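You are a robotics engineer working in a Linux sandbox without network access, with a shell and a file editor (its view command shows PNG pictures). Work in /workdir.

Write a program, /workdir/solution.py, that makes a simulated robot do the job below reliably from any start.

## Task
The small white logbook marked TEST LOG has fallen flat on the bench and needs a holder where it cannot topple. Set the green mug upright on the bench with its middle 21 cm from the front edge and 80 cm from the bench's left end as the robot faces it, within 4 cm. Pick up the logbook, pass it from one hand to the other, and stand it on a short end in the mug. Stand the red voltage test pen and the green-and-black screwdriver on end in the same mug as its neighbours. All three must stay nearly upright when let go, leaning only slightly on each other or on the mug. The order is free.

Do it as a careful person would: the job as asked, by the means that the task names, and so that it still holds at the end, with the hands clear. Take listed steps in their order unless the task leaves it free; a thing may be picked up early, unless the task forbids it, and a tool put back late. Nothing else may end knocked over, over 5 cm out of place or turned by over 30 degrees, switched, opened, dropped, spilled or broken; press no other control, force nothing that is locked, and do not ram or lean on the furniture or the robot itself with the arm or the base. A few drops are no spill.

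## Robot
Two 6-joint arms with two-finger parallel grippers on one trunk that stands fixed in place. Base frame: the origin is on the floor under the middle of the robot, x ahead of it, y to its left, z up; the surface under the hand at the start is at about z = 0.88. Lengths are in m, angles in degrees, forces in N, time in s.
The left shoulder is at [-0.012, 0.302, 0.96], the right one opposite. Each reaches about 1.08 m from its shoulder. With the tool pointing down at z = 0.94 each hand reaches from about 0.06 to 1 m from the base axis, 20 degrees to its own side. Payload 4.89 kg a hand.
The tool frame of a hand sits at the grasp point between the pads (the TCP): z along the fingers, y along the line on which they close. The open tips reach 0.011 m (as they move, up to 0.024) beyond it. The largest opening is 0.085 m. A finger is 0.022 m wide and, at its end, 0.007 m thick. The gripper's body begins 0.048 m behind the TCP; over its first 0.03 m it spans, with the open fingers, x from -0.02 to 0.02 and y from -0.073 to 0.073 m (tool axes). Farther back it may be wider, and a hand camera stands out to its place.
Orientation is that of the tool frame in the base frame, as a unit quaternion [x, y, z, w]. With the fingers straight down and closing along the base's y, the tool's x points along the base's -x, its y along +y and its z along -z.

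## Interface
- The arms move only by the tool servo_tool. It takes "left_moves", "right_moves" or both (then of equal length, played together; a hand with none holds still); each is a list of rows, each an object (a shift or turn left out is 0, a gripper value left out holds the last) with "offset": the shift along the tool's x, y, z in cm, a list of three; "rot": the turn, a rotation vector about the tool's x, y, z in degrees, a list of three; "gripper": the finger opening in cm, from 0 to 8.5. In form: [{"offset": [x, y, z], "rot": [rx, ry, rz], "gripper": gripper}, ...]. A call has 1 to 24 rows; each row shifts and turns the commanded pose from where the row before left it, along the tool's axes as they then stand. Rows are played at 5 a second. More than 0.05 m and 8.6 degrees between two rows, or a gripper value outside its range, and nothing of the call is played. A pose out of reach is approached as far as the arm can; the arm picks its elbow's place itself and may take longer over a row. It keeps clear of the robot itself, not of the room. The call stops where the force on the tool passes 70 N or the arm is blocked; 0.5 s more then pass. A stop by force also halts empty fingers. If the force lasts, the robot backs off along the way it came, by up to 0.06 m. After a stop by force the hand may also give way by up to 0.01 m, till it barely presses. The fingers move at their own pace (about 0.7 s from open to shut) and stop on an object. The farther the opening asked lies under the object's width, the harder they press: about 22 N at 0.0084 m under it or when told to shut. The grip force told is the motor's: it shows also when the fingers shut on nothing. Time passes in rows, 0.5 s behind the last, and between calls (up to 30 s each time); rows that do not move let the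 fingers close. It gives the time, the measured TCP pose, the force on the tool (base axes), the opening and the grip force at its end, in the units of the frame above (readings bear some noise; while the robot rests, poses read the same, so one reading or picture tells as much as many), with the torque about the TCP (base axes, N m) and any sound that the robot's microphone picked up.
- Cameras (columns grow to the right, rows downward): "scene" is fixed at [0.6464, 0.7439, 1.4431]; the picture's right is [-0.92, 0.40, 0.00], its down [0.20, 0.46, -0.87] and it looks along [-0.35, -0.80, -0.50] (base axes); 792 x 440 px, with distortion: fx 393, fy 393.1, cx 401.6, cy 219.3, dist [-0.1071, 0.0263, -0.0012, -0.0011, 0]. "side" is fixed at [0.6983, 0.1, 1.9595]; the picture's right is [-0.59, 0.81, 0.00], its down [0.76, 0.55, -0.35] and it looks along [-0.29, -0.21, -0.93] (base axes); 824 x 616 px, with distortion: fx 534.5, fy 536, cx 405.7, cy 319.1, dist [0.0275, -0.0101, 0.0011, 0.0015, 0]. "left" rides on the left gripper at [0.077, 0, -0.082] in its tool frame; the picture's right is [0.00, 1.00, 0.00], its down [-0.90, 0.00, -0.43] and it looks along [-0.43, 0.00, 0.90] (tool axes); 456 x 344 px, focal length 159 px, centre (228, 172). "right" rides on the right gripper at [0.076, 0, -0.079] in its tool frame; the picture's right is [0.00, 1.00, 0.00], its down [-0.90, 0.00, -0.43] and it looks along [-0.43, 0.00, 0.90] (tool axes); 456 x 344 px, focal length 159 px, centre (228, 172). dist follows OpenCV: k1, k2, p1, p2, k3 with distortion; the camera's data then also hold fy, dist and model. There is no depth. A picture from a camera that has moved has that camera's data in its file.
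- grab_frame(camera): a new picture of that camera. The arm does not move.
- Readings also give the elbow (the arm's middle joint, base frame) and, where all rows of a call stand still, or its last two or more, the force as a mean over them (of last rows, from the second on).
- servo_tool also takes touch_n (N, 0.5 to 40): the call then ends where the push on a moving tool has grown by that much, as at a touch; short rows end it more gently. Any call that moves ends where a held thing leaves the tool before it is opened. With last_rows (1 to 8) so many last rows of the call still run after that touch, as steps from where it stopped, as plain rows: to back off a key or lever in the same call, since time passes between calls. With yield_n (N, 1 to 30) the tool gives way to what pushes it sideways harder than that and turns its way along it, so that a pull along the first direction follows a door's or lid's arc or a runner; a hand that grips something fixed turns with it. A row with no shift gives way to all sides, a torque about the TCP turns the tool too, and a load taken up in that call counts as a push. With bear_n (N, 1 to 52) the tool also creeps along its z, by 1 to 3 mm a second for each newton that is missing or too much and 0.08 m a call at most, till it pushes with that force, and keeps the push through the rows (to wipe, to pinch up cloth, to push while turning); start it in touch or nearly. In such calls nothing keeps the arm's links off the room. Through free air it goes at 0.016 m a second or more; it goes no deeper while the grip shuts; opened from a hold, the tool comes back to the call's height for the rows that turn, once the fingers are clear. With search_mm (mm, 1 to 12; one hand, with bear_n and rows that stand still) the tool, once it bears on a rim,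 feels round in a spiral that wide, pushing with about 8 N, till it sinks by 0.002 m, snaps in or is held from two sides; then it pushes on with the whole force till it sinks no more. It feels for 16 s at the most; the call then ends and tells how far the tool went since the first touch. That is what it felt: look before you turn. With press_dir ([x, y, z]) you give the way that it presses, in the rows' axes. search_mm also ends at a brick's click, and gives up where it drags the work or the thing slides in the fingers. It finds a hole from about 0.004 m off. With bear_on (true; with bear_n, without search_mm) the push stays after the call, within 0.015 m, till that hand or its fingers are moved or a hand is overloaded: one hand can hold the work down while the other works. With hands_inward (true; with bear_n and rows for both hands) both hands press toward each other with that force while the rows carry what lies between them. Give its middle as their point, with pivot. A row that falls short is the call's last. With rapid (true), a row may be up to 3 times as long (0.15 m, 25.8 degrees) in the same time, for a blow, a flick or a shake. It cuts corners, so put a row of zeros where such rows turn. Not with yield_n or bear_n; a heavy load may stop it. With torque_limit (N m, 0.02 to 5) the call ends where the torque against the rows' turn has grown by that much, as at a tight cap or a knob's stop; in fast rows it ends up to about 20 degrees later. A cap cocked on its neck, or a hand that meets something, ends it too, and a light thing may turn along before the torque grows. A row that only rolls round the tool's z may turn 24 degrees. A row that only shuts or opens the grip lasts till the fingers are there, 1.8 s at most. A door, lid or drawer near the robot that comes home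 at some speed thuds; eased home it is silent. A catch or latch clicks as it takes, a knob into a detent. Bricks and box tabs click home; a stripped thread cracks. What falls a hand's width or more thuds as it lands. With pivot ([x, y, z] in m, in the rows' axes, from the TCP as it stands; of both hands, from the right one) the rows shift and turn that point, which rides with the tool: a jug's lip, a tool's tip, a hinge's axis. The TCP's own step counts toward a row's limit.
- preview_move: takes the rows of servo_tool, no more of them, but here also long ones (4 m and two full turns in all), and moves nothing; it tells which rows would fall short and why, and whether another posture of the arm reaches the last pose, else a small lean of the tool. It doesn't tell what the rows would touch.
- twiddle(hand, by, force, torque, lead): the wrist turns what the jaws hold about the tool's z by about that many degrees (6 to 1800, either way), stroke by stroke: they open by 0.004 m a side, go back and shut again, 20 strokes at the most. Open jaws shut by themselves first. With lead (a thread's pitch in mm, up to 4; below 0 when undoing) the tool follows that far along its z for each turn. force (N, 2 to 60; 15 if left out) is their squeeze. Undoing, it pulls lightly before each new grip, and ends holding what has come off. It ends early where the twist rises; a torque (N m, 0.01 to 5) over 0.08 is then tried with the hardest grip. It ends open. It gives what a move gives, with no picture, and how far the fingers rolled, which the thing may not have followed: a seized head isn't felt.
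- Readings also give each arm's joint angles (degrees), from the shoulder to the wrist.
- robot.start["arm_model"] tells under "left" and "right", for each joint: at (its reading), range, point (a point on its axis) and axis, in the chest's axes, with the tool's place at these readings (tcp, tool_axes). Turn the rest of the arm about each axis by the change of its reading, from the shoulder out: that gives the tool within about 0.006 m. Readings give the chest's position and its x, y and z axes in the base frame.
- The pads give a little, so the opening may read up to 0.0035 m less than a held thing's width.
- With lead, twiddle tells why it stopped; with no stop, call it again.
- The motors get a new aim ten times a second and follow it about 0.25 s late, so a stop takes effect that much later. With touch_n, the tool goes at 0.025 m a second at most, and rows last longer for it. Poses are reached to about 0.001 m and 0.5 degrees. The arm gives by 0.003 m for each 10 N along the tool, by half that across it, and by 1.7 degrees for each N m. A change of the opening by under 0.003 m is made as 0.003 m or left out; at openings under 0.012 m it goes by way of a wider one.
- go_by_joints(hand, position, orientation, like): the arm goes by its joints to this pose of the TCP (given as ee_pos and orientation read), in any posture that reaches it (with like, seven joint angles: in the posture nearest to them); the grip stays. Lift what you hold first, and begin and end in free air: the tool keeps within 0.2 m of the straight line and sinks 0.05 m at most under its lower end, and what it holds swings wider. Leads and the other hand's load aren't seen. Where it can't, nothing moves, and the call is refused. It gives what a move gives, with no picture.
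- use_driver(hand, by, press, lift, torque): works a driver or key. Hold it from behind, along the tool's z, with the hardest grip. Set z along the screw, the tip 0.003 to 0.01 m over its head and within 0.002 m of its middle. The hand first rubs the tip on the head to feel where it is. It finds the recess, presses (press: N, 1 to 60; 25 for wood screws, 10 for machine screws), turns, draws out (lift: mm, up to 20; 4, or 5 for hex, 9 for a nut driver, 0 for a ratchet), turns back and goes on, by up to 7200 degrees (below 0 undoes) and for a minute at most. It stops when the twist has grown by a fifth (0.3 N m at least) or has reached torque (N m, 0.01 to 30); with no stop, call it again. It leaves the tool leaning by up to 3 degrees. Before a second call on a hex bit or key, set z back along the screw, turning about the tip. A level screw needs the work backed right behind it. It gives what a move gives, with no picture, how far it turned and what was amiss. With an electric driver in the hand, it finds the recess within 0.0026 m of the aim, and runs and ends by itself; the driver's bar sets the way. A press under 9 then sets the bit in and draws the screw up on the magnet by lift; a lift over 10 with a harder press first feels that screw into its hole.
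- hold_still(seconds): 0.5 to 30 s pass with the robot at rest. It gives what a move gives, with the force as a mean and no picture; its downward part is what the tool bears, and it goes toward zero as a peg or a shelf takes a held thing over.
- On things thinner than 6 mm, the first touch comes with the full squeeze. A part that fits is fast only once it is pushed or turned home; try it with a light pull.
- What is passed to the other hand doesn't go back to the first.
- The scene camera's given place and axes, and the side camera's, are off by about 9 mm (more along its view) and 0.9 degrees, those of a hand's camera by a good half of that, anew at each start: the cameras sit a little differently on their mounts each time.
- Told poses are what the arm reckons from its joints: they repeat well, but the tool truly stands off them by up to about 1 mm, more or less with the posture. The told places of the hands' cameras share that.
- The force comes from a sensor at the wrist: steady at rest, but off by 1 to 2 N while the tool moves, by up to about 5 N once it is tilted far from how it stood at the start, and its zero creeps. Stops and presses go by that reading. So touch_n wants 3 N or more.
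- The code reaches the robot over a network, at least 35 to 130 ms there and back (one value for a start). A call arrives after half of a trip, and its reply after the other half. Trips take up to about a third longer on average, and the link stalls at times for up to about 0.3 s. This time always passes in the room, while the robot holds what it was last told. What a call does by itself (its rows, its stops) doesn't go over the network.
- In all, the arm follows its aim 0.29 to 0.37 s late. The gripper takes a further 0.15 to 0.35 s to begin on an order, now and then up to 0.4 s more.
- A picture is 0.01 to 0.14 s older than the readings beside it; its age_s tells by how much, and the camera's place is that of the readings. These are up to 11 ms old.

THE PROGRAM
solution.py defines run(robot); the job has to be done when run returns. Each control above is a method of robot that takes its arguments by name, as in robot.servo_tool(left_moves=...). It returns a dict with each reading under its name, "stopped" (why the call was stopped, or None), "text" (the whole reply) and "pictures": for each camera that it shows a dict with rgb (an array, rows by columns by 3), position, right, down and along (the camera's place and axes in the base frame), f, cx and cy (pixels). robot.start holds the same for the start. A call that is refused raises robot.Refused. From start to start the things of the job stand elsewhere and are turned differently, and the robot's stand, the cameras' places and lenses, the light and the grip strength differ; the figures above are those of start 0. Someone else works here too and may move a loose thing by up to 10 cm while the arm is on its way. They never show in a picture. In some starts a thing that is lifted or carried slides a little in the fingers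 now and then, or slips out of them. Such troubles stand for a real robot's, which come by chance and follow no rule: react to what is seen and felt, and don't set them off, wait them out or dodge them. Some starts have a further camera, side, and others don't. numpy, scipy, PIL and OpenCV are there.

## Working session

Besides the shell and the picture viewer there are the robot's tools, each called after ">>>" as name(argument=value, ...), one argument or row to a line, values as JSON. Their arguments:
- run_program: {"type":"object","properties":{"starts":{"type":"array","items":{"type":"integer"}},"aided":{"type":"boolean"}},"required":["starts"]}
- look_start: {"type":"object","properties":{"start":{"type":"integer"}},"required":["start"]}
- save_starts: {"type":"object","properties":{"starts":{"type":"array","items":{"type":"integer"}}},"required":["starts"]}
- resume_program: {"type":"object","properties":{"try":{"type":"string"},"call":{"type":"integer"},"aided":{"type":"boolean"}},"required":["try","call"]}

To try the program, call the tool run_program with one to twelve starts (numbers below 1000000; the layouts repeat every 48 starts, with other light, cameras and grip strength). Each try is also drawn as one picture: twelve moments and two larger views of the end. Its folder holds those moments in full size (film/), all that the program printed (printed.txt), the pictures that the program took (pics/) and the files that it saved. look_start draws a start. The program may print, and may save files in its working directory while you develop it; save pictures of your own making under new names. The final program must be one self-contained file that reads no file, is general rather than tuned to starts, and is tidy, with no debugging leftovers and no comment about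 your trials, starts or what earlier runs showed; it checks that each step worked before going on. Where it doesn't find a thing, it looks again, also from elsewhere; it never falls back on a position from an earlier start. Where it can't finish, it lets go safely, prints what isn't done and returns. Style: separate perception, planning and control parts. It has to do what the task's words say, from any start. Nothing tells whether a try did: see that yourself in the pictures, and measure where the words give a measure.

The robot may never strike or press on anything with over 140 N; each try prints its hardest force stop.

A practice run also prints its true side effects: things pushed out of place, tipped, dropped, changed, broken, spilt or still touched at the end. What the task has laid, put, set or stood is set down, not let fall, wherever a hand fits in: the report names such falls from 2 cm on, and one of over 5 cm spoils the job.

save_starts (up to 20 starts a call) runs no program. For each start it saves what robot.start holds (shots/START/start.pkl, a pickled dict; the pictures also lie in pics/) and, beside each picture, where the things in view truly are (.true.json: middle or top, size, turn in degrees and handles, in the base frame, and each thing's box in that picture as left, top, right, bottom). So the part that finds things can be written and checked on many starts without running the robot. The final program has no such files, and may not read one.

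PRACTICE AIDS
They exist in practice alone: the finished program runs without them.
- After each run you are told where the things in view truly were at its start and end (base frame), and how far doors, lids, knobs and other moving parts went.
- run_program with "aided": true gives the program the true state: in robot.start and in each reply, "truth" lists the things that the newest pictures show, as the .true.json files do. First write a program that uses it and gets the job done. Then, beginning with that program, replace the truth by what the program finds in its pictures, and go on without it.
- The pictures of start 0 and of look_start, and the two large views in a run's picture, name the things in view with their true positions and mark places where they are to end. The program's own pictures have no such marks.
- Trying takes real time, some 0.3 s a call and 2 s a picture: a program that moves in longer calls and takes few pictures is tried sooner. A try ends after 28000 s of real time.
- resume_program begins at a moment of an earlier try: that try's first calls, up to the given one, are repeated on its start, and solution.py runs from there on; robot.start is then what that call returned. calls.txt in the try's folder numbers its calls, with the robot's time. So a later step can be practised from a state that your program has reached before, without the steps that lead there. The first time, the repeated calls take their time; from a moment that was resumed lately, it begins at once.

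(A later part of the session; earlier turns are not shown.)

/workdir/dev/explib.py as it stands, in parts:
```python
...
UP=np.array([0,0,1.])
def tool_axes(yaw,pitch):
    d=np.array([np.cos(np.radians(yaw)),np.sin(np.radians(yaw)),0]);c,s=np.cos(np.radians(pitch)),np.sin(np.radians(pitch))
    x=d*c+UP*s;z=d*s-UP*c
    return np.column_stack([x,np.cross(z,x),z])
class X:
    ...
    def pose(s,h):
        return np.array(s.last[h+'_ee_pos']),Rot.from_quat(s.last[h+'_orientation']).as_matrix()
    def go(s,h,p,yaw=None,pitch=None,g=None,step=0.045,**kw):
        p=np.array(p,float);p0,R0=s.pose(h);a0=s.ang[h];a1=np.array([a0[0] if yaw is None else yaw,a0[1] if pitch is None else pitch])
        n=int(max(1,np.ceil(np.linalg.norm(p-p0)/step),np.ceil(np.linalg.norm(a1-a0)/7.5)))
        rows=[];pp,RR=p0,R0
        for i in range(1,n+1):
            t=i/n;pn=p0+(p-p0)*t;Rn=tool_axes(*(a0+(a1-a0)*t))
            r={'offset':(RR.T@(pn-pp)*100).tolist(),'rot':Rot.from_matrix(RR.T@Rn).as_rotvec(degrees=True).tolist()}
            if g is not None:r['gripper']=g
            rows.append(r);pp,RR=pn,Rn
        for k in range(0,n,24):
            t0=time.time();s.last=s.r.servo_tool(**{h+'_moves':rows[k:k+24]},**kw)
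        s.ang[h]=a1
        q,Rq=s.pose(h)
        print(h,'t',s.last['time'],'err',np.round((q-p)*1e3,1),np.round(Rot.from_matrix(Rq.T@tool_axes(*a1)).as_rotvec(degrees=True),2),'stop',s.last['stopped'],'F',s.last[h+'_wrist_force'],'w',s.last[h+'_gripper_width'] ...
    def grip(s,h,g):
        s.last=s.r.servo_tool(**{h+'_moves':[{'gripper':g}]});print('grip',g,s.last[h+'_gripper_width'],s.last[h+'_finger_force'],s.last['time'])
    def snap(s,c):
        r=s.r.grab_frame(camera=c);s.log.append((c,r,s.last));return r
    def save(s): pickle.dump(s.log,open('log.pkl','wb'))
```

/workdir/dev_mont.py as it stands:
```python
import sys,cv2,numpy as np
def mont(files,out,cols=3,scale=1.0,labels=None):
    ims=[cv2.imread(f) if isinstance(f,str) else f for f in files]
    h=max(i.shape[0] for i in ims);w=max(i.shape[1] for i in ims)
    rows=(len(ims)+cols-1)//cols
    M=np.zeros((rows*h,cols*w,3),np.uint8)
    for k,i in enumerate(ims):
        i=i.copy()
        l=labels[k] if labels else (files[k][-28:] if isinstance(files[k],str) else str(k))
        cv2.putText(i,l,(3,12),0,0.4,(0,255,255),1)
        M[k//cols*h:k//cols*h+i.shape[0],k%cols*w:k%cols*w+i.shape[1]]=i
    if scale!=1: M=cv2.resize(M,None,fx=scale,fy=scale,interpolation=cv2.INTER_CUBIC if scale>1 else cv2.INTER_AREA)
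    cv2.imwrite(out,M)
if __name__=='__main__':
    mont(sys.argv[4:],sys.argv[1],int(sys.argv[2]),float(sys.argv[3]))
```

View /workdir/v/a.png

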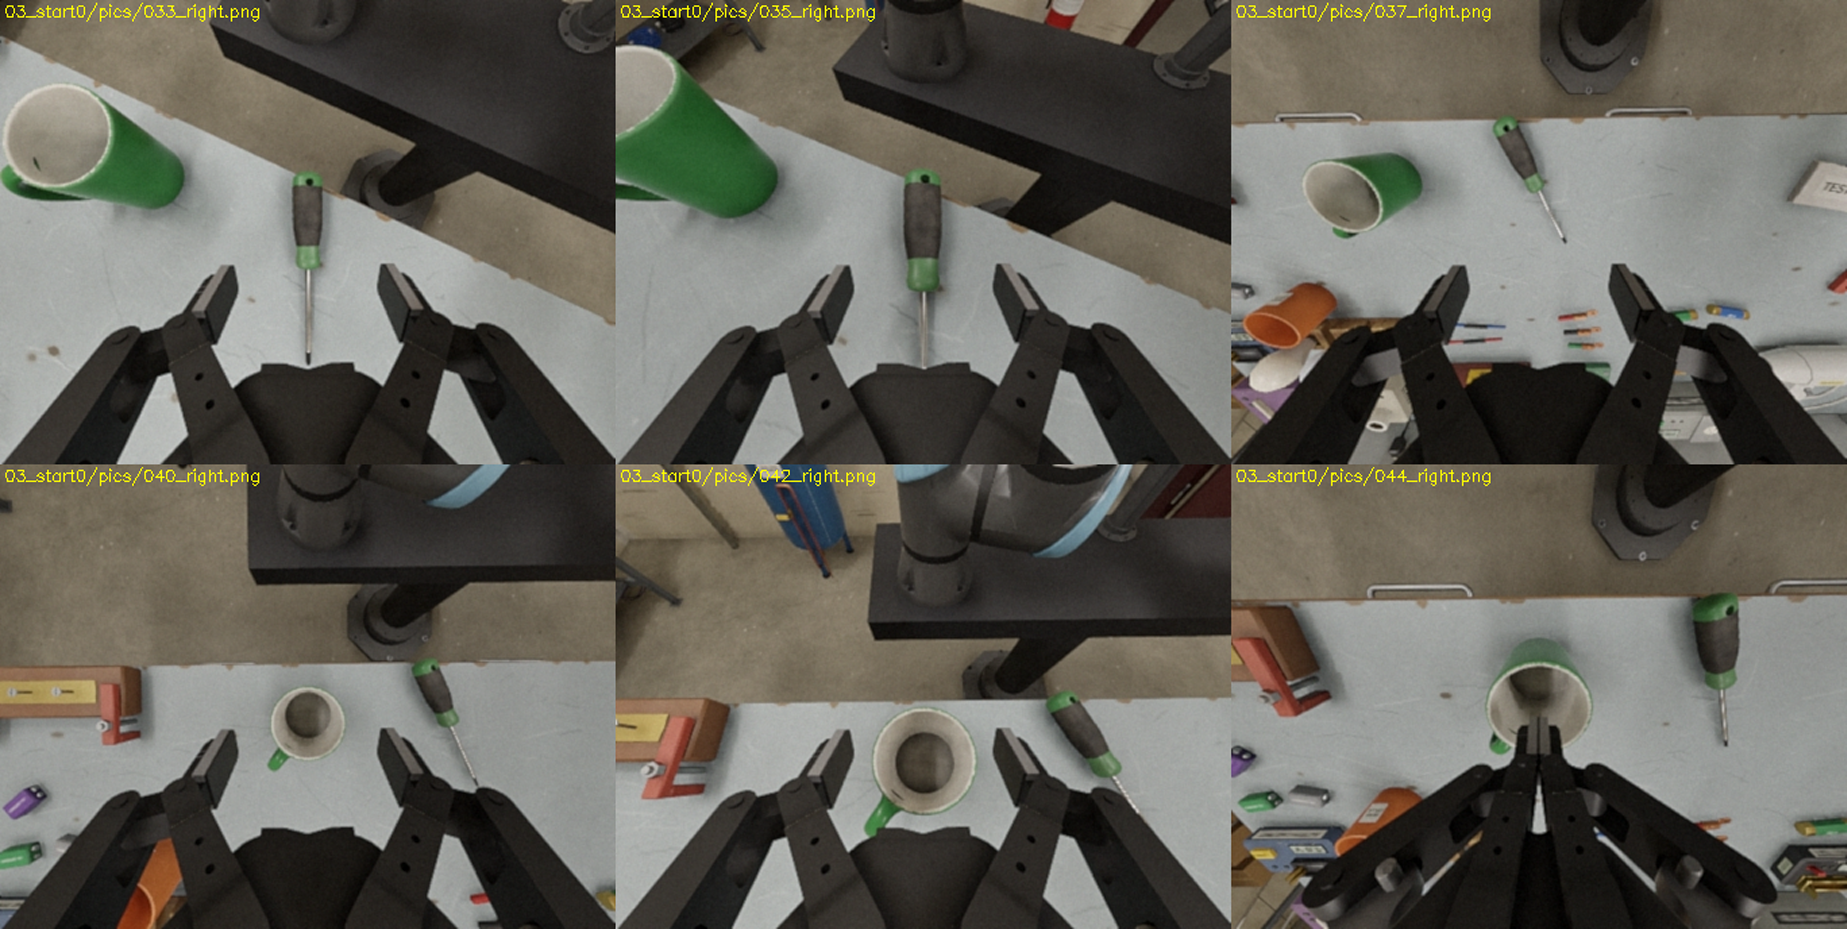

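View /workdir/v/b.png

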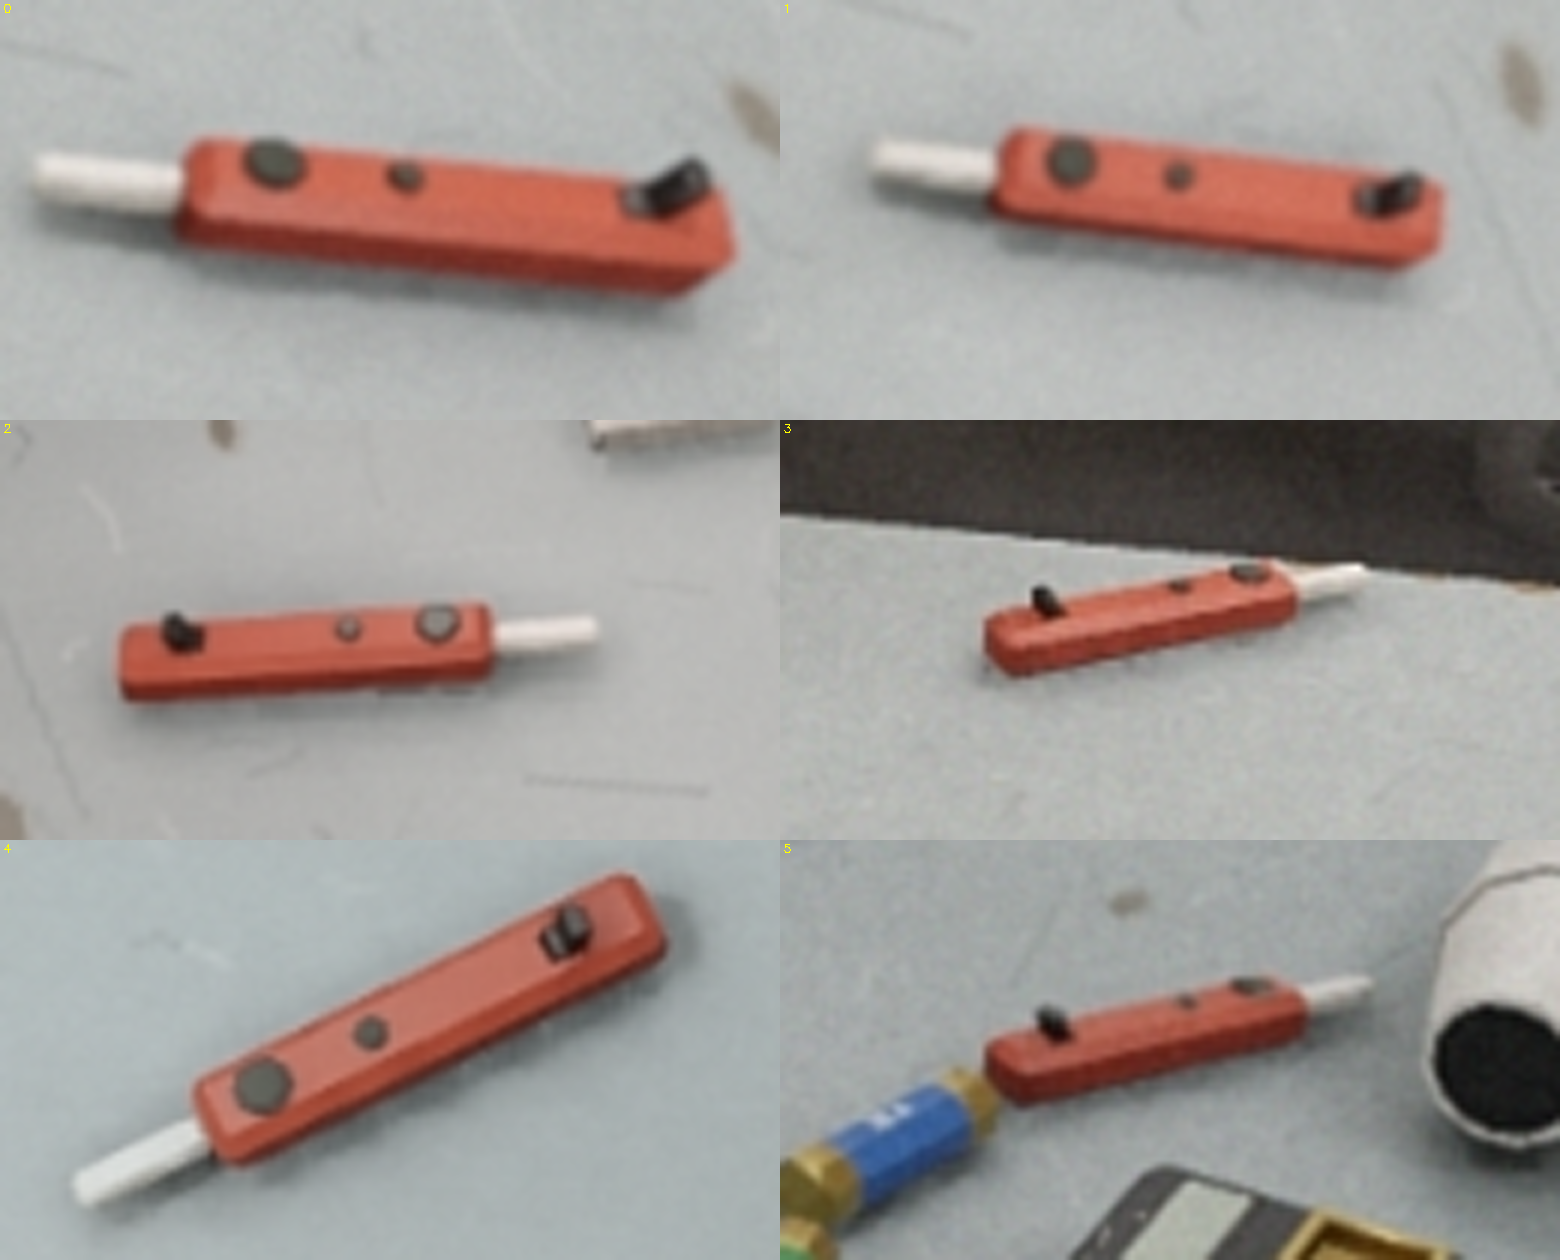

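```bash
cd /workdir; cat > dev/t_ortho.py <<'E'
import pickle,cv2,numpy as np,sys
sys.path.insert(0,'.')
from dev_mont import mont
log=pickle.load(open('runs/003_start0/log.pkl','rb'))
def ortho(p,x0,y0,nx,ny,res,z=0.88):
    X,Y=np.meshgrid(x0+res*np.arange(nx),y0+res*np.arange(ny),indexing='ij')
    P=np.stack([X,Y,np.full_like(X,z)],-1)-p['position']
    d=P@p['along'];u=p['cx']+p['f']*(P@p['right'])/d;v=p['cy']+p['f']*(P@p['down'])/d
    return u.astype('f4'),v.astype('f4')
ims=[]
for c,r,l in log[:9]:
    if c!='left':continue
    p=r['pictures'][c]
    g=np.log(p['rgb'].astype('f4').mean(2)+5)
    u,v=ortho(p,0.33,-0.05,420,600,0.001)
    o=cv2.remap(g,u,v,cv2.INTER_LINEAR)
    h=cv2.GaussianBlur(o,(0,0),1.0)-cv2.GaussianBlur(o,(0,0),5)
    ims.append(cv2.cvtColor(np.clip(128+h*3000,0,255).astype('u1'),cv2.COLOR_GRAY2BGR))
    from scipy.spatial.transform import Rotation as Rot
    R=Rot.from_quat(l['left_orientation']).as_matrix()
    print(np.round(R.T@(p['position']-np.array(l['left_ee_pos'])),4),np.round(R.T@p['along'],4),np.round(R.T@p['right'],4),p['age_s'])
mont(ims,'v/a.png',3)
print([t for t in log[0][1]['truth']][:3] if isinstance(log[0][1]['truth'],list) else log[0][1]['truth'])
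import json
for i in range(0,40,3):
    s=pickle.load(open(f'shots/{i}/start.pkl','rb'))
    for h in ('left','right'):
        p=s['pictures'][h];R=Rot.from_quat(s[h+'_orientation']).as_matrix()
        print(i,h,np.round(R.T@(p['position']-np.array(s[h+'_ee_pos'])),4),np.round(R.T@p['along'],3),np.round(R.T@p['right'],3),p['f'],p['rgb'].shape)
E
python3 dev/t_ortho.py
```

```text
[ 0.0769 -0.0001 -0.0828] [-0.4292  0.0046  0.9032] [-0.     1.    -0.005] 0.041
[ 0.0772  0.0004 -0.0827] [-0.4325  0.0029  0.9016] [ 0.0018  1.     -0.0024] 0.024
[ 0.0767 -0.0002 -0.0826] [-4.279e-01  6.000e-04  9.038e-01] [ 1.e-03  1.e+00 -2.e-04] 0.03
[ 0.0774 -0.0002 -0.0826] [-0.4295  0.0034  0.9031] [ 0.0015  1.     -0.0031] 0.037
[ 0.078  -0.     -0.0821] [-0.4303  0.0032  0.9028] [ 0.0031  1.     -0.002 ] 0.041
[ 0.0774 -0.0005 -0.0828] [-0.4256 -0.0015  0.9049] [-9.0e-04  1.0e+00  1.2e-03] 0.037
[ 0.0775 -0.0002 -0.0826] [-4.258e-01  2.000e-04  9.048e-01] [-0.0000e+00  1.0001e+00 -1.0000e-04] 0.029
[ 0.0772 -0.0003 -0.0826] [-0.4314  0.0026  0.9022] [ 9.0e-04  1.0e+00 -2.4e-03] 0.038
[ 0.0779 -0.0003 -0.0823] [-0.4312  0.0023  0.9023] [ 0.0035  1.     -0.001 ] 0.033
[{'name': 'mug', 'centre': [0.441, -0.455, 0.927], 'size': [0.116, 0.078, 0.095], 'yaw': -38.0, 'tilt': 0, 'foot_top_z': [0.88, 0.975], 'handles': [[0.483, -0.488, 0.935]]}, {'name': 'repair bench top', 'top': [0.73, -0.05, 0.88], 'size': [1.72, 0.7], 'yaw': -90.0}, {'name': 'fire test logbook', 'centre': [0.45, 0.212, 0.886], 'size': [0.14, 0.06, 0.012], 'yaw': 81.0, 'tilt': 0, 'foot_top_z': [0.88, 0.892]}]
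0 left [ 0.0768 -0.0001 -0.0828] [-0.431  0.002  0.902] [ 0.     1.    -0.003] 158.7 (344, 456, 3)
0 right [ 0.0759  0.0003 -0.0783] [-0.431  0.003  0.902] [ 0.002  1.    -0.003] 158.7 (344, 456, 3)
3 left [ 0.0771  0.0001 -0.0834] [-0.432  0.001  0.902] [ 0.     1.    -0.001] 158.7 (344, 456, 3)
3 right [ 0.0767 -0.0001 -0.0805] [-0.431  0.002  0.902] [ 0.001  1.    -0.001] 158.7 (344, 456, 3)
6 left [ 0.0769  0.0005 -0.0827] [-0.43  -0.001  0.903] [-0.002  1.     0.   ] 158.7 (344, 456, 3)
6 right [ 0.0766 -0.     -0.0807] [-0.43  -0.     0.903] [-0.002  1.    -0.   ] 158.7 (344, 456, 3)
9 left [ 0.0771 -0.0002 -0.0834] [-0.43  -0.001  0.903] [-0.001  1.     0.001] 158.7 (344, 456, 3)
9 right [ 0.0766 -0.0002 -0.0805] [-0.431  0.     0.903] [ 0.  1. -0.] 158.7 (344, 456, 3)
12 left [ 0.077   0.0005 -0.0833] [-0.43  -0.     0.903] [0.    1.    0.001] 158.7 (344, 456, 3)
12 right [ 0.0767  0.0001 -0.0808] [-0.429 -0.     0.903] [-0.001  1.     0.   ] 158.7 (344, 456, 3)
15 left [ 0.0772  0.0002 -0.0827] [-0.432 -0.     0.902] [-0.001  1.     0.   ] 158.7 (344, 456, 3)
15 right [ 0.0772  0.0001 -0.0806] [-0.432  0.     0.902] [-0.001  1.    -0.   ] 158.7 (344, 456, 3)
18 left [ 0.0766  0.0001 -0.0832] [-0.43   0.001  0.903] [ 0.     1.    -0.001] 158.7 (344, 456, 3)
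18 right [ 0.0769 -0.0002 -0.0808] [-0.43   0.002  0.903] [ 0.001  1.    -0.002] 158.7 (344, 456, 3)
21 left [ 0.0769 -0.0001 -0.0826] [-0.43  -0.001  0.903] [-0.001  1.     0.   ] 158.7 (344, 456, 3)
21 right [ 0.0769  0.0003 -0.0807] [-0.431 -0.001  0.902] [-0.002  1.    -0.   ] 158.7 (344, 456, 3)
24 left [ 0.0768  0.0002 -0.0833] [-0.429 -0.     0.903] [-0.001  1.     0.   ] 158.7 (344, 456, 3)
24 right [ 0.0766  0.0003 -0.0804] [-0.43  -0.     0.903] [-0.001  1.    -0.   ] 158.7 (344, 456, 3)
27 left [ 0.0766  0.0003 -0.0835] [-0.43  -0.002  0.903] [-0.001  1.     0.002] 158.7 (344, 456, 3)
27 right [ 0.0768  0.     -0.0803] [-0.431 -0.001  0.902] [-0.     1.     0.001] 158.7 (344, 456, 3)
30 left [ 0.0773 -0.0003 -0.0827] [-0.432 -0.001  0.902] [-0.002  1.     0.001] 158.7 (344, 456, 3)
30 right [ 0.0768 -0.0001 -0.081 ] [-0.431 -0.001  0.903] [-0.001  1.    -0.   ] 158.7 (344, 456, 3)
33 left [ 0.076  -0.0003 -0.0817] [-0.431  0.     0.902] [-0.002  1.    -0.001] 158.7 (344, 456, 3)
33 right [ 0.0769  0.0003 -0.0808] [-0.431 -0.     0.903] [-0.002  1.    -0.001] 158.7 (344, 456, 3)
36 left [ 0.0771 -0.0001 -0.0831] [-0.43  -0.     0.903] [0. 1. 0.] 158.7 (344, 456, 3)
36 right [ 0.0769  0.0002 -0.0809] [-0.43  -0.001  0.903] [-0.002  1.     0.   ] 158.7 (344, 456, 3)
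39 left [ 0.0767  0.0005 -0.0833] [-0.43   0.     0.903] [ 0.  1. -0.] 158.7 (344, 456, 3)
39 right [ 0.0768 -0.0003 -0.0808] [-0.43   0.001  0.903] [-0.     1.    -0.001] 158.7 (344, 456, 3)
```

View /workdir/v/a.png

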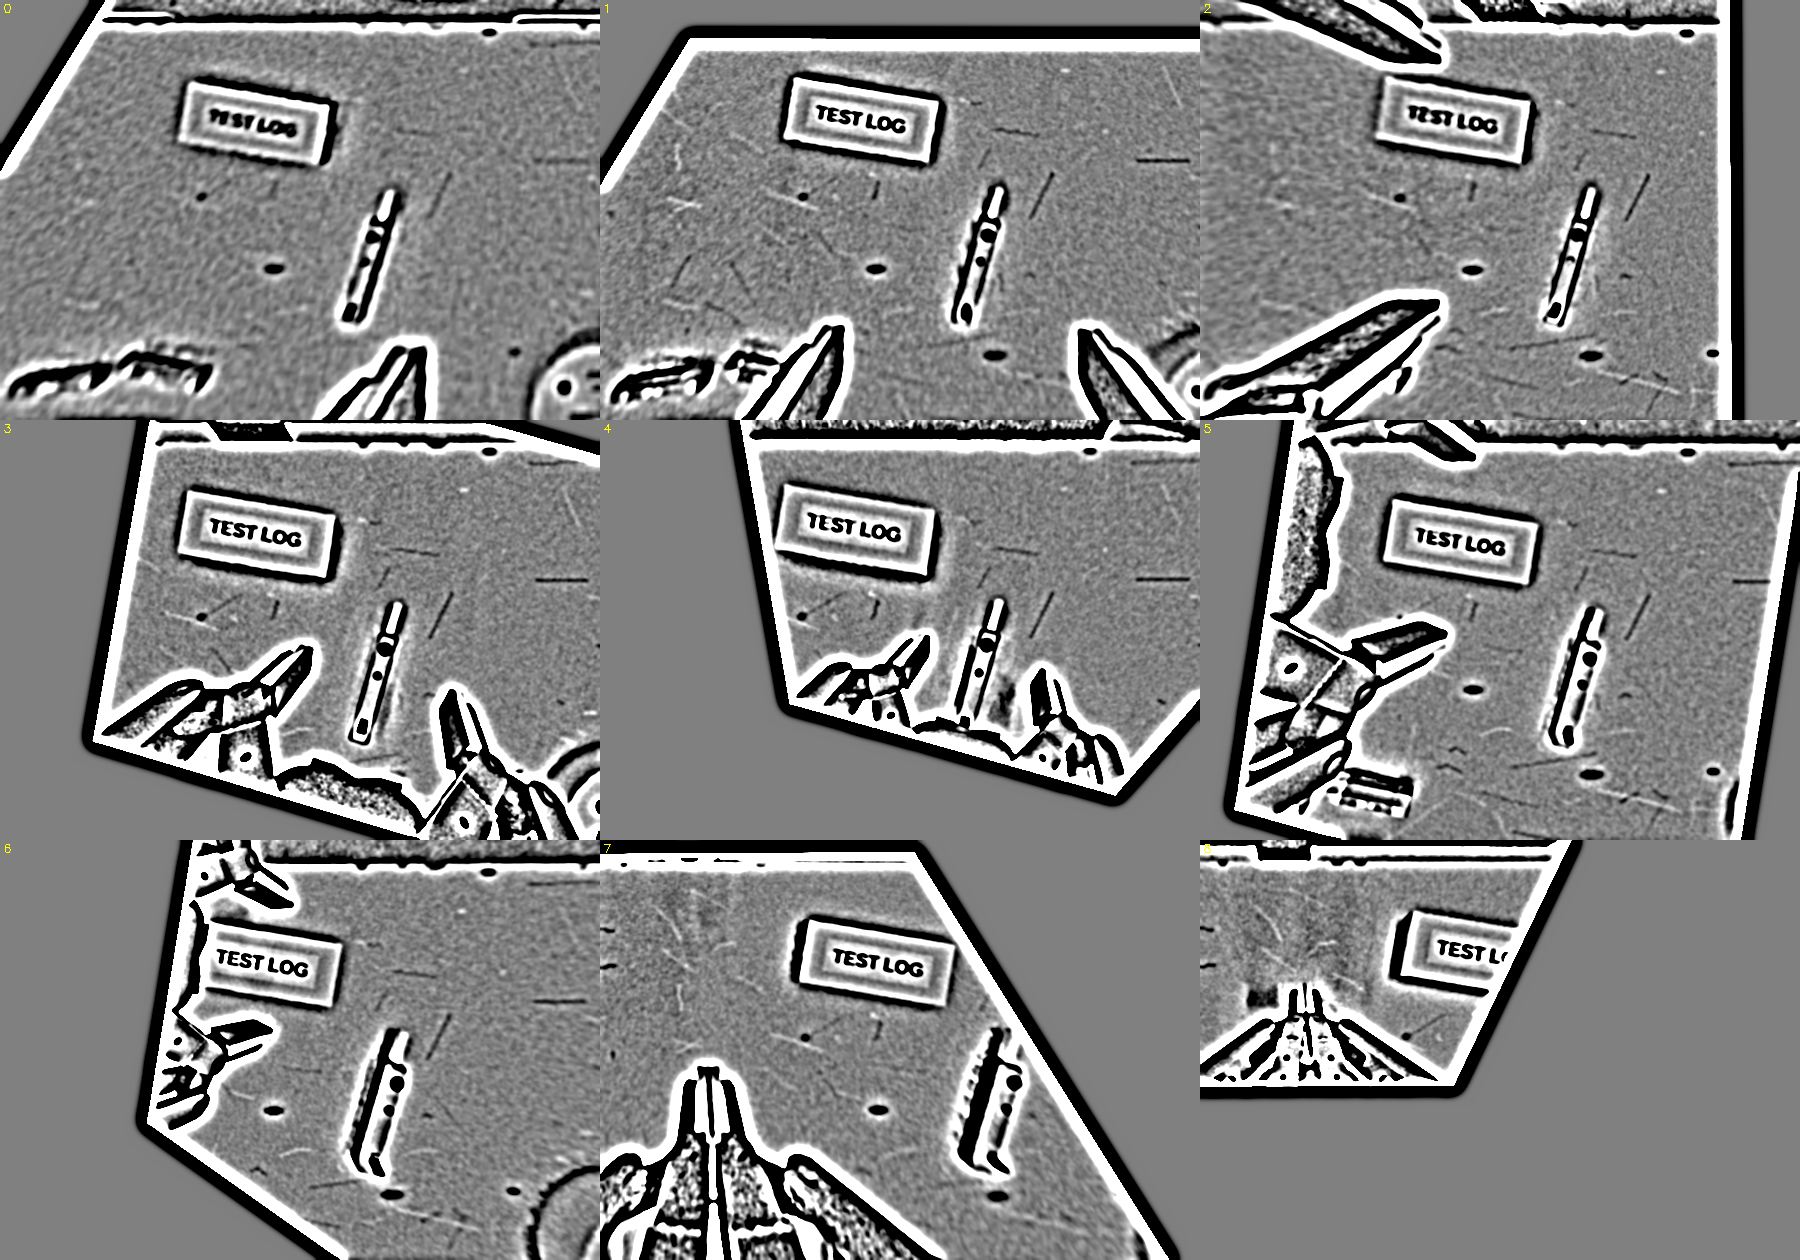

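```bash
cd /workdir; cat > dev/e2.py <<'E'
def ext(w): return 0.0114+np.sqrt(0.0575**2-(w/2-0.0055)**2)-0.044
def D(y): return np.array([np.cos(np.radians(y)),np.sin(np.radians(y)),0])
def tcp_at(corner,yaw,w): return np.array(corner)+(ext(w)+0.011)*0.7071*UP-(ext(w)-0.011)*0.7071*D(yaw)
def tr(r,*names):
    for t in r['truth']:
        if any(t['name'].endswith(n) for n in names): print('   TRUE',t['name'],t['centre'],t.get('yaw'),t.get('tilt'),t.get('foot_top_z'),t.get('now'))
def still(x,h):
    x.last=x.r.hold_still(seconds=0.6);print('still',x.last[h+'_ee_pos'],x.last[h+'_wrist_force'],x.last[h+'_ft_torque'],x.last[h+'_gripper_width'])
def run(robot):
    x=X(robot);G=np.array([0.56,0.05,0])
    x.go('left',[0.45,0.45,1.2])
    m=np.array([0.427,-0.444,0]);off=np.array([0,0.037,0])
    x.go('right',m+off+[0,0,1.03],g=3.5)
    x.go('right',m+off+[0,0,0.972],touch_n=4);still(x,'right');x.grip('right',0)
    x.go('right',m+off+[0,0,1.02],step=0.015);still(x,'right');tr(x.snap('right'),'mug')
    x.go('right',G+off+[0,0,1.02],step=0.03);still(x,'right');tr(x.snap('scene'),'mug')
    x.go('right',G+off+[0,0,0.985]);x.go('right',G+off+[0,0,0.965],touch_n=4,step=0.003)
    x.grip('right',3.5);x.go('right',G+off+[0,0,1.1]);tr(x.snap('right'),'mug')
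    x.go('right',[0.5,-0.25,1.15],yaw=90,pitch=45,g=8.5)
    # logbook
    yaw=261;c=np.array([0.45,0.212,0.882])-0.045*D(yaw);t=tcp_at(c,yaw,0.06)
    x.go('left',t+[0,0,0.08],yaw=yaw,pitch=45,g=8.5);x.go('left',t+[0,0,0.02]);x.go('left',t,touch_n=4);still(x,'left');x.grip('left',0);tr(x.snap('left'),'logbook')
    x.go('left',t+[0,0,0.05],step=0.015);still(x,'left');tr(x.snap('left'),'logbook')
    H=np.array([0.5,0.22,0.982]);t=tcp_at(H-0.045*D(270),270,0.06)
    x.go('left',t,yaw=270);tr(x.snap('left'),'logbook')
    t=tcp_at(H-0.045*D(90)-[0,0,0.008],90,0.06)
    x.go('right',t+[0,-0.06,0.06]);tr(x.snap('right'),'logbook');x.go('right',t,touch_n=4);x.snap('scene');x.grip('right',0);still(x,'right');x.grip('left',8.5)
    p=x.pose('left')[0];x.go('left',p+[0,0.06,0.06]);still(x,'right');tr(x.snap('right'),'logbook')
    # right holds: foot 0.115 along d from corner, mid-plane 0.012 above the corner
    p,R=x.pose('right');foot=R.T@(H+[0,0.07,0.004]-p);print('foot',foot)
    x.go('left',[0.5,0.42,1.15],yaw=180,pitch=0)
    Rp=tool_axes(180,-45)
    x.go('right',p+[0,0,0.15]);x.go('right',G+[0,0,1.0]-Rp@foot,yaw=180,pitch=-45)
    x.go('left',G+[0,0.13,1.06],yaw=90,pitch=-45);still(x,'right')
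    tr(x.snap('right'),'logbook','mug');x.snap('left');x.snap('scene')
    x.go('right',G+[0,0,0.90]-Rp@foot,touch_n=4);x.go('right',G+[0.010,0,0.90]-Rp@foot,touch_n=4);x.go('right',G+[0.010,0,0.88]-Rp@foot,touch_n=3,step=0.002);still(x,'right')
    tr(x.snap('right'),'logbook','mug');x.grip('right',7.2);x.grip('right',8.5)
    p=x.pose('right')[0];x.go('right',p+[-0.05,0,0.05],step=0.02);tr(x.snap('right'),'logbook','mug');x.snap('left')
    x.go('right',[0.45,-0.2,1.15],yaw=180,pitch=0)
    x.go('left',[0.55,0.3,1.1],yaw=164,pitch=0)
    # pen
    yaw=164;c=np.array([0.579,0.325,0.882])-0.052*D(yaw);t=tcp_at(c,yaw,0.02)
    x.go('left',t+[0,0,0.08],yaw=yaw,pitch=45,g=4.5);x.go('left',t+[0,0,0.02]);x.go('left',t,touch_n=4);still(x,'left');x.grip('left',0);tr(x.snap('left'),'pen','switch')
    p,R=x.pose('left');foot=R.T@(np.array([0.579,0.325,0.888])+0.0675*D(yaw)-p)
    x.go('left',t+[0,0,0.05],step=0.015);still(x,'left');tr(x.snap('left'),'pen','switch')
    x.go('left',t+[0,0,0.2]);x.go('left',G+[-0.06,0.016,0.99]-Rp@foot,yaw=180,pitch=-45)
    x.go('right',G+[-0.03,-0.13,1.06],yaw=270,pitch=-45);still(x,'left')
    tr(x.snap('left'),'pen','mug');x.snap('right');x.snap('scene')
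    x.go('left',G+[-0.008,0.016,0.99]-Rp@foot,touch_n=4);x.snap('left');x.snap('right')
    x.go('left',G+[-0.008,0.016,0.90]-Rp@foot,touch_n=4);x.go('left',G+[-0.008,0.016,0.88]-Rp@foot,touch_n=3,step=0.002);still(x,'left')
    tr(x.snap('left'),'logbook','mug','pen');x.grip('left',3.2)
    p=x.pose('left')[0];x.go('left',p+[-0.05,0,0.05],step=0.02);tr(x.snap('left'),'logbook','mug','pen','switch');x.snap('right')
    x.go('left',[0.45,0.35,1.15],yaw=180,pitch=0,g=8.5)
    x.go('right',[0.5,-0.22,1.1],yaw=206,pitch=0)
    # screwdriver
    yaw=206;c=np.array([0.443,-0.239,0.882])-0.04*D(yaw);t=tcp_at(c,yaw,0.006)
    x.go('right',t+[0,0,0.08],yaw=yaw,pitch=45,g=3.5);x.go('right',t+[0,0,0.02]);x.go('right',t,touch_n=4);still(x,'right');x.grip('right',0);tr(x.snap('right'),'driver')
    p,R=x.pose('right');foot=R.T@(np.array([0.443,-0.239,0.895])+0.102*D(yaw)-p)
    x.go('right',t+[0,0,0.05],step=0.015);still(x,'right');tr(x.snap('right'),'driver');tr(x.snap('scene'),'driver')
    x.go('right',t+[0,0,0.22]);x.go('right',G+[-0.07,-0.008,0.99]-Rp@foot,yaw=180,pitch=-45)
    x.go('left',G+[-0.03,0.13,1.06],yaw=90,pitch=-45);still(x,'right')
    tr(x.snap('right'),'driver','mug');x.snap('left');x.snap('scene')
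    x.go('right',G+[-0.014,-0.008,0.99]-Rp@foot,touch_n=4);x.snap('left');x.snap('right')
    x.go('right',G+[-0.014,-0.008,0.90]-Rp@foot,touch_n=4);x.go('right',G+[-0.014,-0.008,0.88]-Rp@foot,touch_n=3,step=0.002);still(x,'right')
    tr(x.snap('right'),'logbook','mug','pen','driver');x.grip('right',4)
    p=x.pose('right')[0];x.go('right',p+[-0.05,0,0.05],step=0.02);tr(x.snap('right'),'logbook','mug','pen','switch','driver');x.snap('left')
    x.save()
E
sed -i "s/,'q',s.last\[h+'_joint angles'\],list(s.last.get('pictures',{})))/,'q',np.round(s.last[h+'_joint angles']).astype(int))/; s/s.last\['stopped'\],'F'/str(s.last['stopped'])[:70],'F'/" dev/explib.py
cat dev/explib.py dev/e2.py > solution.py
```

```text
(no output)
```

>>> run_program(
  starts=[0],
  aided=true,
)

```text
start 0: the program ran to its end; ended at 160 s after 116 calls; force stops 0; side effects: none; picture: runs/004_start0/film.png
truly, at the start (base frame, m): mug middle [0.441, -0.455, 0.927], turned -38.0 degrees; repair bench top top [0.73, -0.05, 0.88], turned -90.0 degrees; fire test logbook middle [0.45, 0.212, 0.886], turned 81.0 degrees; voltage test pen middle [0.579, 0.325, 0.888], turned 164.0 degrees; cross screwdriver middle [0.443, -0.239, 0.895], turned 26.0 degrees; amber bulb middle [0.73, -0.53, 0.938], turned 90.0 degrees; sleeved wire splice middle [0.725, -0.37, 0.883], turned 85.0 degrees; cable lug middle [0.7, -0.164, 0.886], turned 99.0 degrees; sleeved wire splice middle [0.77, -0.38, 0.883], turned 94.0 degrees; daylight bulb middle [0.73, -0.61, 0.938], turned 90.0 degrees; cable lug middle [0.745, -0.152, 0.886], turned 92.0 degrees; shrinker lid middle [0.901, -0.343, 0.966], turned to -0.0 degrees (shut 0.0, open 100.0); crimping lever middle [0.933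, -0.174, 1.143], turned to -0.0 degrees (shut 0.0, open 75.0); sleeve shrinker dial middle [0.888, -0.46, 0.95], turned to 0.0 degrees (shut 0.0, open 120.0); dead battery tub middle [0.647, -0.665, 0.918], turned 90.0 degrees; cable lug middle [0.79, -0.14, 0.886], turned 85.0 degrees
truly, at the end (base frame, m): mug middle [0.574, 0.041, 0.927], turned -33.0 degrees; repair bench top top [0.73, -0.05, 0.88], turned -90.0 degrees; fire test logbook middle [0.571, 0.051, 0.957], turned -176.0 degrees; voltage test pen middle [0.554, 0.044, 0.948], turned 93.0 degrees; cross screwdriver middle [0.541, 0.049, 1.04], turned -117.0 degrees; voltage test pen switch middle [0.545, 0.019, 0.991], turned to -19.6 degrees (shut -20.0, open 20.0); cartridge fuse middle [0.69, 0.126, 0.89], turned 78.0 degrees; cartridge fuse middle [0.7, 0.026, 0.89], turned 98.0 degrees; fuse tester switch middle [0.775, 0.021, 0.915], turned to -20.0 degrees (shut -20.0, open 20.0); fuse tester middle [0.8, 0.066, 0.9], turned -90.0 degrees; fuse tester clips spring contact middle [0.82, 0.027, 0.923], slid to -0.0 (shut 0.0, open 0.007); guest room hair dryer reset key middle [0.82, 0.39, 0.953], slid to -0.0 (shut 0.0, open 0.003); guest room hair dryer middle [0.872, 0.325, 0.915], turned -90.0 degrees; cable lug middle [0.7, -0.164, 0.886], turned 99.0 degrees; cable lug middle [0.745, -0.152, 0.886], turned 92.0 degrees; guest room smoke alarm middle [0.72, 0.55, 0.899], turned -90.0 degrees
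truly, parts that move: shrinker lid turns from 0 (shut) to 100 (open) degrees: -0 at the start, -0 to -0 on the way, -0 at the end; crimping lever turns from 0 (shut) to 75 (open) degrees: -0 at the start, -0 to -0 on the way, -0 at the end; sleeve shrinker dial turns from 0 (shut) to 120 (open) degrees: 0 at the start, 0 to 0 on the way, 0 at the end; voltage test pen switch turns from -20 (shut) to 20 (open) degrees: -20 at the start, -20 to -19.4 on the way, -19.6 at the end; remote battery bay spring contact slides from 0 (shut) to 8 (open) mm: -0 at the start, -0 to -0 on the way, -0 at the end; guest room smoke alarm test key slides from 0 (shut) to 3 (open) mm: -0 at the start, -0 to -0 on the way, -0 at the end; smoke alarm battery bay spring contact slides from 0 (shut) to 6 (open) mm: -0 at the start, -0 to -0 on the way, -0 at the end; terminal drawer slides from 0 (shut) to 360 (open) mm: 0 at the start, 0 to 0 on the way, 0 at the end
.006 21.4 136.0
   TRUE cross screwdriver [0.443, -0.239, 0.895] 26.0 0 [0.88, 0.911] None
right t 137.6 err [ 0.5  0.3 -0.1] [-0.13 -0.18  0.12] stop None F [-0.9, 2.1, 0.0] w 0.006 21.0 q [14 27  0 84 66 99 -9]
still [0.4884, -0.2168, 0.9571] [-1.0, 1.9, 0.5] [-0.16, -0.27, 0.2] 0.006
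   TRUE cross screwdriver [0.444, -0.239, 0.945] 27.0 1 [0.929, 0.96] None
   TRUE cross screwdriver [0.444, -0.239, 0.945] 27.0 1 [0.929, 0.96] None
right t 140.4 err [-0.8  0.6 -0.3] [ 0.24  0.02 -0.26] stop None F [-0.7, 1.7, 0.3] w 0.006 20.7 q [14 23  0 64 43 99 -9]
right t 143.8 err [-0.6 -0.2  0.9] [ 0.26 -0.08  0.02] stop None F [0.5, -1.5, -0.8] w 0.006 21.6 q [ 47   7   0 102 143 121  37]
left t 147.3 err [0.4 0.2 0.6] [0.29 0.15 0.06] stop None F [1.2, 3.0, -1.8] w 0.0852 0.0 q [  -8   -1    0  112  103   45 -101]
still [0.4769, 0.0418, 1.1425] [0.4, -1.1, -0.4] [0.15, 0.09, 0.09] 0.006
   TRUE mug [0.575, 0.041, 0.927] -39.0 0 [0.88, 0.975] None
   TRUE cross screwdriver [0.495, 0.042, 1.092] -176.0 98 [0.989, 1.196] None
right t 151.7 err [-0.6 -0.1  0.1] [0.15 0.03 0.06] stop None F [-0.5, -1.4, -0.3] w 0.006 20.7 q [ 43  11   0  97 145 119  33]
right t 153.5 err [-0.7  0.4 75. ] [0.15 0.03 0.06] stop stopped in row 1 (right hand): the force on the tool changed by as muc F [0.4, -0.3, -0.8] w 0.0065 21.2 q [ 43  12   0  99 147 119  33]
right t 155.9 err [-0.5  0.  93.8] [0.19 0.03 0.17] stop stopped in row 3 (right hand): the force on the tool changed by as muc F [0.4, -0.3, -0.5] w 0.0065 21.3 q [ 43  12   0  99 147 119  33]
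still [0.5329, 0.0421, 1.1259] [0.5, -0.5, -0.5] [0.33, 0.19, 0.14] 0.0065
   TRUE mug [0.574, 0.041, 0.928] -33.0 0 [0.88, 0.975] None
   TRUE fire test logbook [0.571, 0.051, 0.957] -176.0 88 [0.887, 1.027] None
   TRUE voltage test pen [0.554, 0.044, 0.947] 93.0 88 [0.884, 1.011] None
   TRUE cross screwdriver [0.548, 0.044, 1.077] -143.0 94 [0.973, 1.18] None
grip 4 0.0399 0.0 158.7
right t 160.2 err [ 0.2 -0.5  0.4] [0.   0.03 0.  ] stop None F [0.5, -1.4, 0.4] w 0.0399 0.1 q [ 47   6   0  98 138 121  37]
   TRUE mug [0.574, 0.041, 0.927] -33.0 0 [0.88, 0.975] None
   TRUE fire test logbook [0.571, 0.051, 0.957] -176.0 88 [0.887, 1.027] None
   TRUE voltage test pen [0.554, 0.044, 0.948] 93.0 88 [0.884, 1.011] None
   TRUE cross screwdriver [0.541, 0.049, 1.04] -117.0 98 [0.936, 1.145] None
   TRUE voltage test pen switch [0.545, 0.019, 0.991] None None None -19.6
   TRUE fuse tester switch [0.775, 0.021, 0.915] None None None -20.0
```

```bash
cd /workdir; grep -v -E "stop None" runs/004_start0/printed.txt | cut -c1-170 | head -75; python3 dev_mont.py v/a.png 4 1 $(ls runs/004_start0/pics/*_left.png runs/004_start0/pics/*_right.png| sort | tail -n +3 | head -20)
```

```text
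still [0.4264, -0.4073, 0.973] [-0.1, 0.2, 0.3] [-0.02, -0.01, 0.0] 0.0348
grip 0 0.0065 21.5 10.1
still [0.4264, -0.407, 1.0193] [-0.5, -0.1, -3.6] [0.13, -0.05, -0.01] 0.0065
   TRUE mug [0.441, -0.453, 0.972] -39.0 2 [0.922, 1.022] None
still [0.5618, 0.0855, 1.0177] [-0.3, -0.6, -3.3] [0.23, -0.05, 0.0] 0.0065
   TRUE mug [0.576, 0.039, 0.971] -39.0 2 [0.922, 1.02] None
right t 21.3 err [0.4 0.5 9.1] [-0.46  0.   -0.34] stop stopped in row 6 (right hand): the force on the tool changed by as muc F [0.0, 0.0, -2.8] w 0.0065 21.7 q [ 35  32
grip 3.5 0.0352 0.0 22.8
   TRUE mug [0.575, 0.042, 0.927] -39.0 0 [0.88, 0.975] None
still [0.4578, 0.262, 0.9032] [0.6, 2.3, -0.6] [-0.31, 0.05, -0.05] 0.0852
grip 0 0.06 21.8 37.3
   TRUE fire test logbook [0.449, 0.212, 0.886] 81.0 0 [0.88, 0.892] None
still [0.4581, 0.2627, 0.9527] [1.0, 3.1, -2.9] [-0.52, 0.11, -0.09] 0.06
   TRUE fire test logbook [0.449, 0.213, 0.936] 80.0 0 [0.929, 0.942] None
   TRUE fire test logbook [0.499, 0.22, 0.987] 90.0 0 [0.981, 0.993] None
   TRUE fire test logbook [0.499, 0.22, 0.987] 90.0 0 [0.981, 0.993] None
grip 0 0.06 21.8 50.6
still [0.5002, 0.1686, 0.9959] [-1.5, 1.4, 0.0] [-0.13, 0.18, 0.3] 0.06
grip 8.5 0.0852 0.1 53.1
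still [0.5004, 0.1688, 0.9954] [1.1, 2.0, -0.7] [-0.18, 0.12, 0.1] 0.06
   TRUE fire test logbook [0.501, 0.22, 0.986] 89.0 0 [0.98, 0.992] None
foot [ 0.07834279 -0.00070605  0.09295089]
still [0.5499, 0.0504, 1.1202] [-0.1, -1.3, -0.3] [0.17, 0.02, 0.13] 0.06
   TRUE mug [0.575, 0.042, 0.927] -39.0 0 [0.88, 0.975] None
   TRUE fire test logbook [0.561, 0.051, 1.07] 64.0 90 [0.999, 1.14] None
right t 77.8 err [-0.6  0.2  6.9] [-0.04  0.43 -0.11] stop stopped in row 9 (right hand): the force on the tool changed by as muc F [0.3, -1.1, 1.8] w 0.06 21.4 q [ 42  2
still [0.5591, 0.0508, 1.008] [0.4, -1.7, 0.9] [0.23, 0.15, 0.19] 0.06
   TRUE mug [0.575, 0.041, 0.927] -39.0 0 [0.88, 0.975] None
   TRUE fire test logbook [0.57, 0.052, 0.957] 34.0 91 [0.887, 1.028] None
grip 7.2 0.0724 0.0 80.4
grip 8.5 0.0852 0.1 81.7
   TRUE mug [0.575, 0.041, 0.927] -39.0 0 [0.88, 0.975] None
   TRUE fire test logbook [0.571, 0.052, 0.957] 127.0 90 [0.887, 1.027] None
still [0.6388, 0.3087, 0.9082] [0.8, -0.5, 1.1] [-0.08, 0.02, -0.04] 0.0452
grip 0 0.0201 22.3 96.8
   TRUE voltage test pen [0.578, 0.325, 0.889] 164.0 0 [0.88, 0.897] None
   TRUE voltage test pen switch [0.626, 0.312, 0.899] None None None -20.0
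   TRUE fuse tester switch [0.775, 0.021, 0.915] None None None -20.0
still [0.6387, 0.3079, 0.9565] [1.1, -0.9, -1.6] [0.01, 0.21, -0.07] 0.0201
   TRUE voltage test pen [0.579, 0.326, 0.938] 164.0 0 [0.929, 0.946] None
   TRUE voltage test pen switch [0.626, 0.312, 0.948] None None None -20.0
   TRUE fuse tester switch [0.775, 0.021, 0.915] None None None -20.0
still [0.4809, 0.0658, 1.1191] [-0.6, 0.9, -2.1] [-0.04, -0.22, -0.07] 0.0201
   TRUE mug [0.575, 0.041, 0.927] -39.0 0 [0.88, 0.975] None
   TRUE voltage test pen [0.499, 0.066, 1.056] 118.0 90 [0.989, 1.124] None
left t 119.4 err [-0.3 -0.4  8.4] [0.19 0.39 0.17] stop stopped in row 9 (left hand): the force on the tool changed by as much F [-0.3, 1.2, -0.3] w 0.0201 21.8 q [ 33  1
still [0.5324, 0.0655, 1.0175] [0.2, 1.4, -0.6] [-0.1, -0.13, -0.12] 0.0201
   TRUE mug [0.575, 0.041, 0.927] -39.0 0 [0.88, 0.975] None
   TRUE fire test logbook [0.571, 0.052, 0.957] 166.0 90 [0.887, 1.027] None
   TRUE voltage test pen [0.551, 0.066, 0.955] 24.0 90 [0.887, 1.022] None
grip 3.2 0.0325 0.0 121.9
   TRUE mug [0.575, 0.041, 0.927] -39.0 0 [0.88, 0.975] None
   TRUE fire test logbook [0.571, 0.052, 0.957] 166.0 90 [0.887, 1.027] None
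   TRUE voltage test pen [0.546, 0.05, 0.951] 55.0 106 [0.884, 1.019] None
   TRUE voltage test pen switch [0.526, 0.032, 0.994] None None None -19.8
   TRUE fuse tester switch [0.775, 0.021, 0.915] None None None -20.0
still [0.488, -0.2179, 0.9079] [-1.1, 2.1, 1.8] [-0.19, -0.26, 0.26] 0.0348
grip 0 0.006 21.4 136.0
   TRUE cross screwdriver [0.443, -0.239, 0.895] 26.0 0 [0.88, 0.911] None
still [0.4884, -0.2168, 0.9571] [-1.0, 1.9, 0.5] [-0.16, -0.27, 0.2] 0.006
   TRUE cross screwdriver [0.444, -0.239, 0.945] 27.0 1 [0.929, 0.96] None
   TRUE cross screwdriver [0.444, -0.239, 0.945] 27.0 1 [0.929, 0.96] None
still [0.4769, 0.0418, 1.1425] [0.4, -1.1, -0.4] [0.15, 0.09, 0.09] 0.006
   TRUE mug [0.575, 0.041, 0.927] -39.0 0 [0.88, 0.975] None
   TRUE cross screwdriver [0.495, 0.042, 1.092] -176.0 98 [0.989, 1.196] None
right t 153.5 err [-0.7  0.4 75. ] [0.15 0.03 0.06] stop stopped in row 1 (right hand): the force on the tool changed by as muc F [0.4, -0.3, -0.8] w 0.0065 21.2 q [ 43  
right t 155.9 err [-0.5  0.  93.8] [0.19 0.03 0.17] stop stopped in row 3 (right hand): the force on the tool changed by as muc F [0.4, -0.3, -0.5] w 0.0065 21.3 q [ 43  
still [0.5329, 0.0421, 1.1259] [0.5, -0.5, -0.5] [0.33, 0.19, 0.14] 0.0065
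   TRUE mug [0.574, 0.041, 0.928] -33.0 0 [0.88, 0.975] None
   TRUE fire test logbook [0.571, 0.051, 0.957] -176.0 88 [0.887, 1.027] None
   TRUE voltage test pen [0.554, 0.044, 0.947] 93.0 88 [0.884, 1.011] None
   TRUE cross screwdriver [0.548, 0.044, 1.077] -143.0 94 [0.973, 1.18] None
grip 4 0.0399 0.0 158.7
   TRUE mug [0.574, 0.041, 0.927] -33.0 0 [0.88, 0.975] None
   TRUE fire test logbook [0.571, 0.051, 0.957] -176.0 88 [0.887, 1.027] None
```

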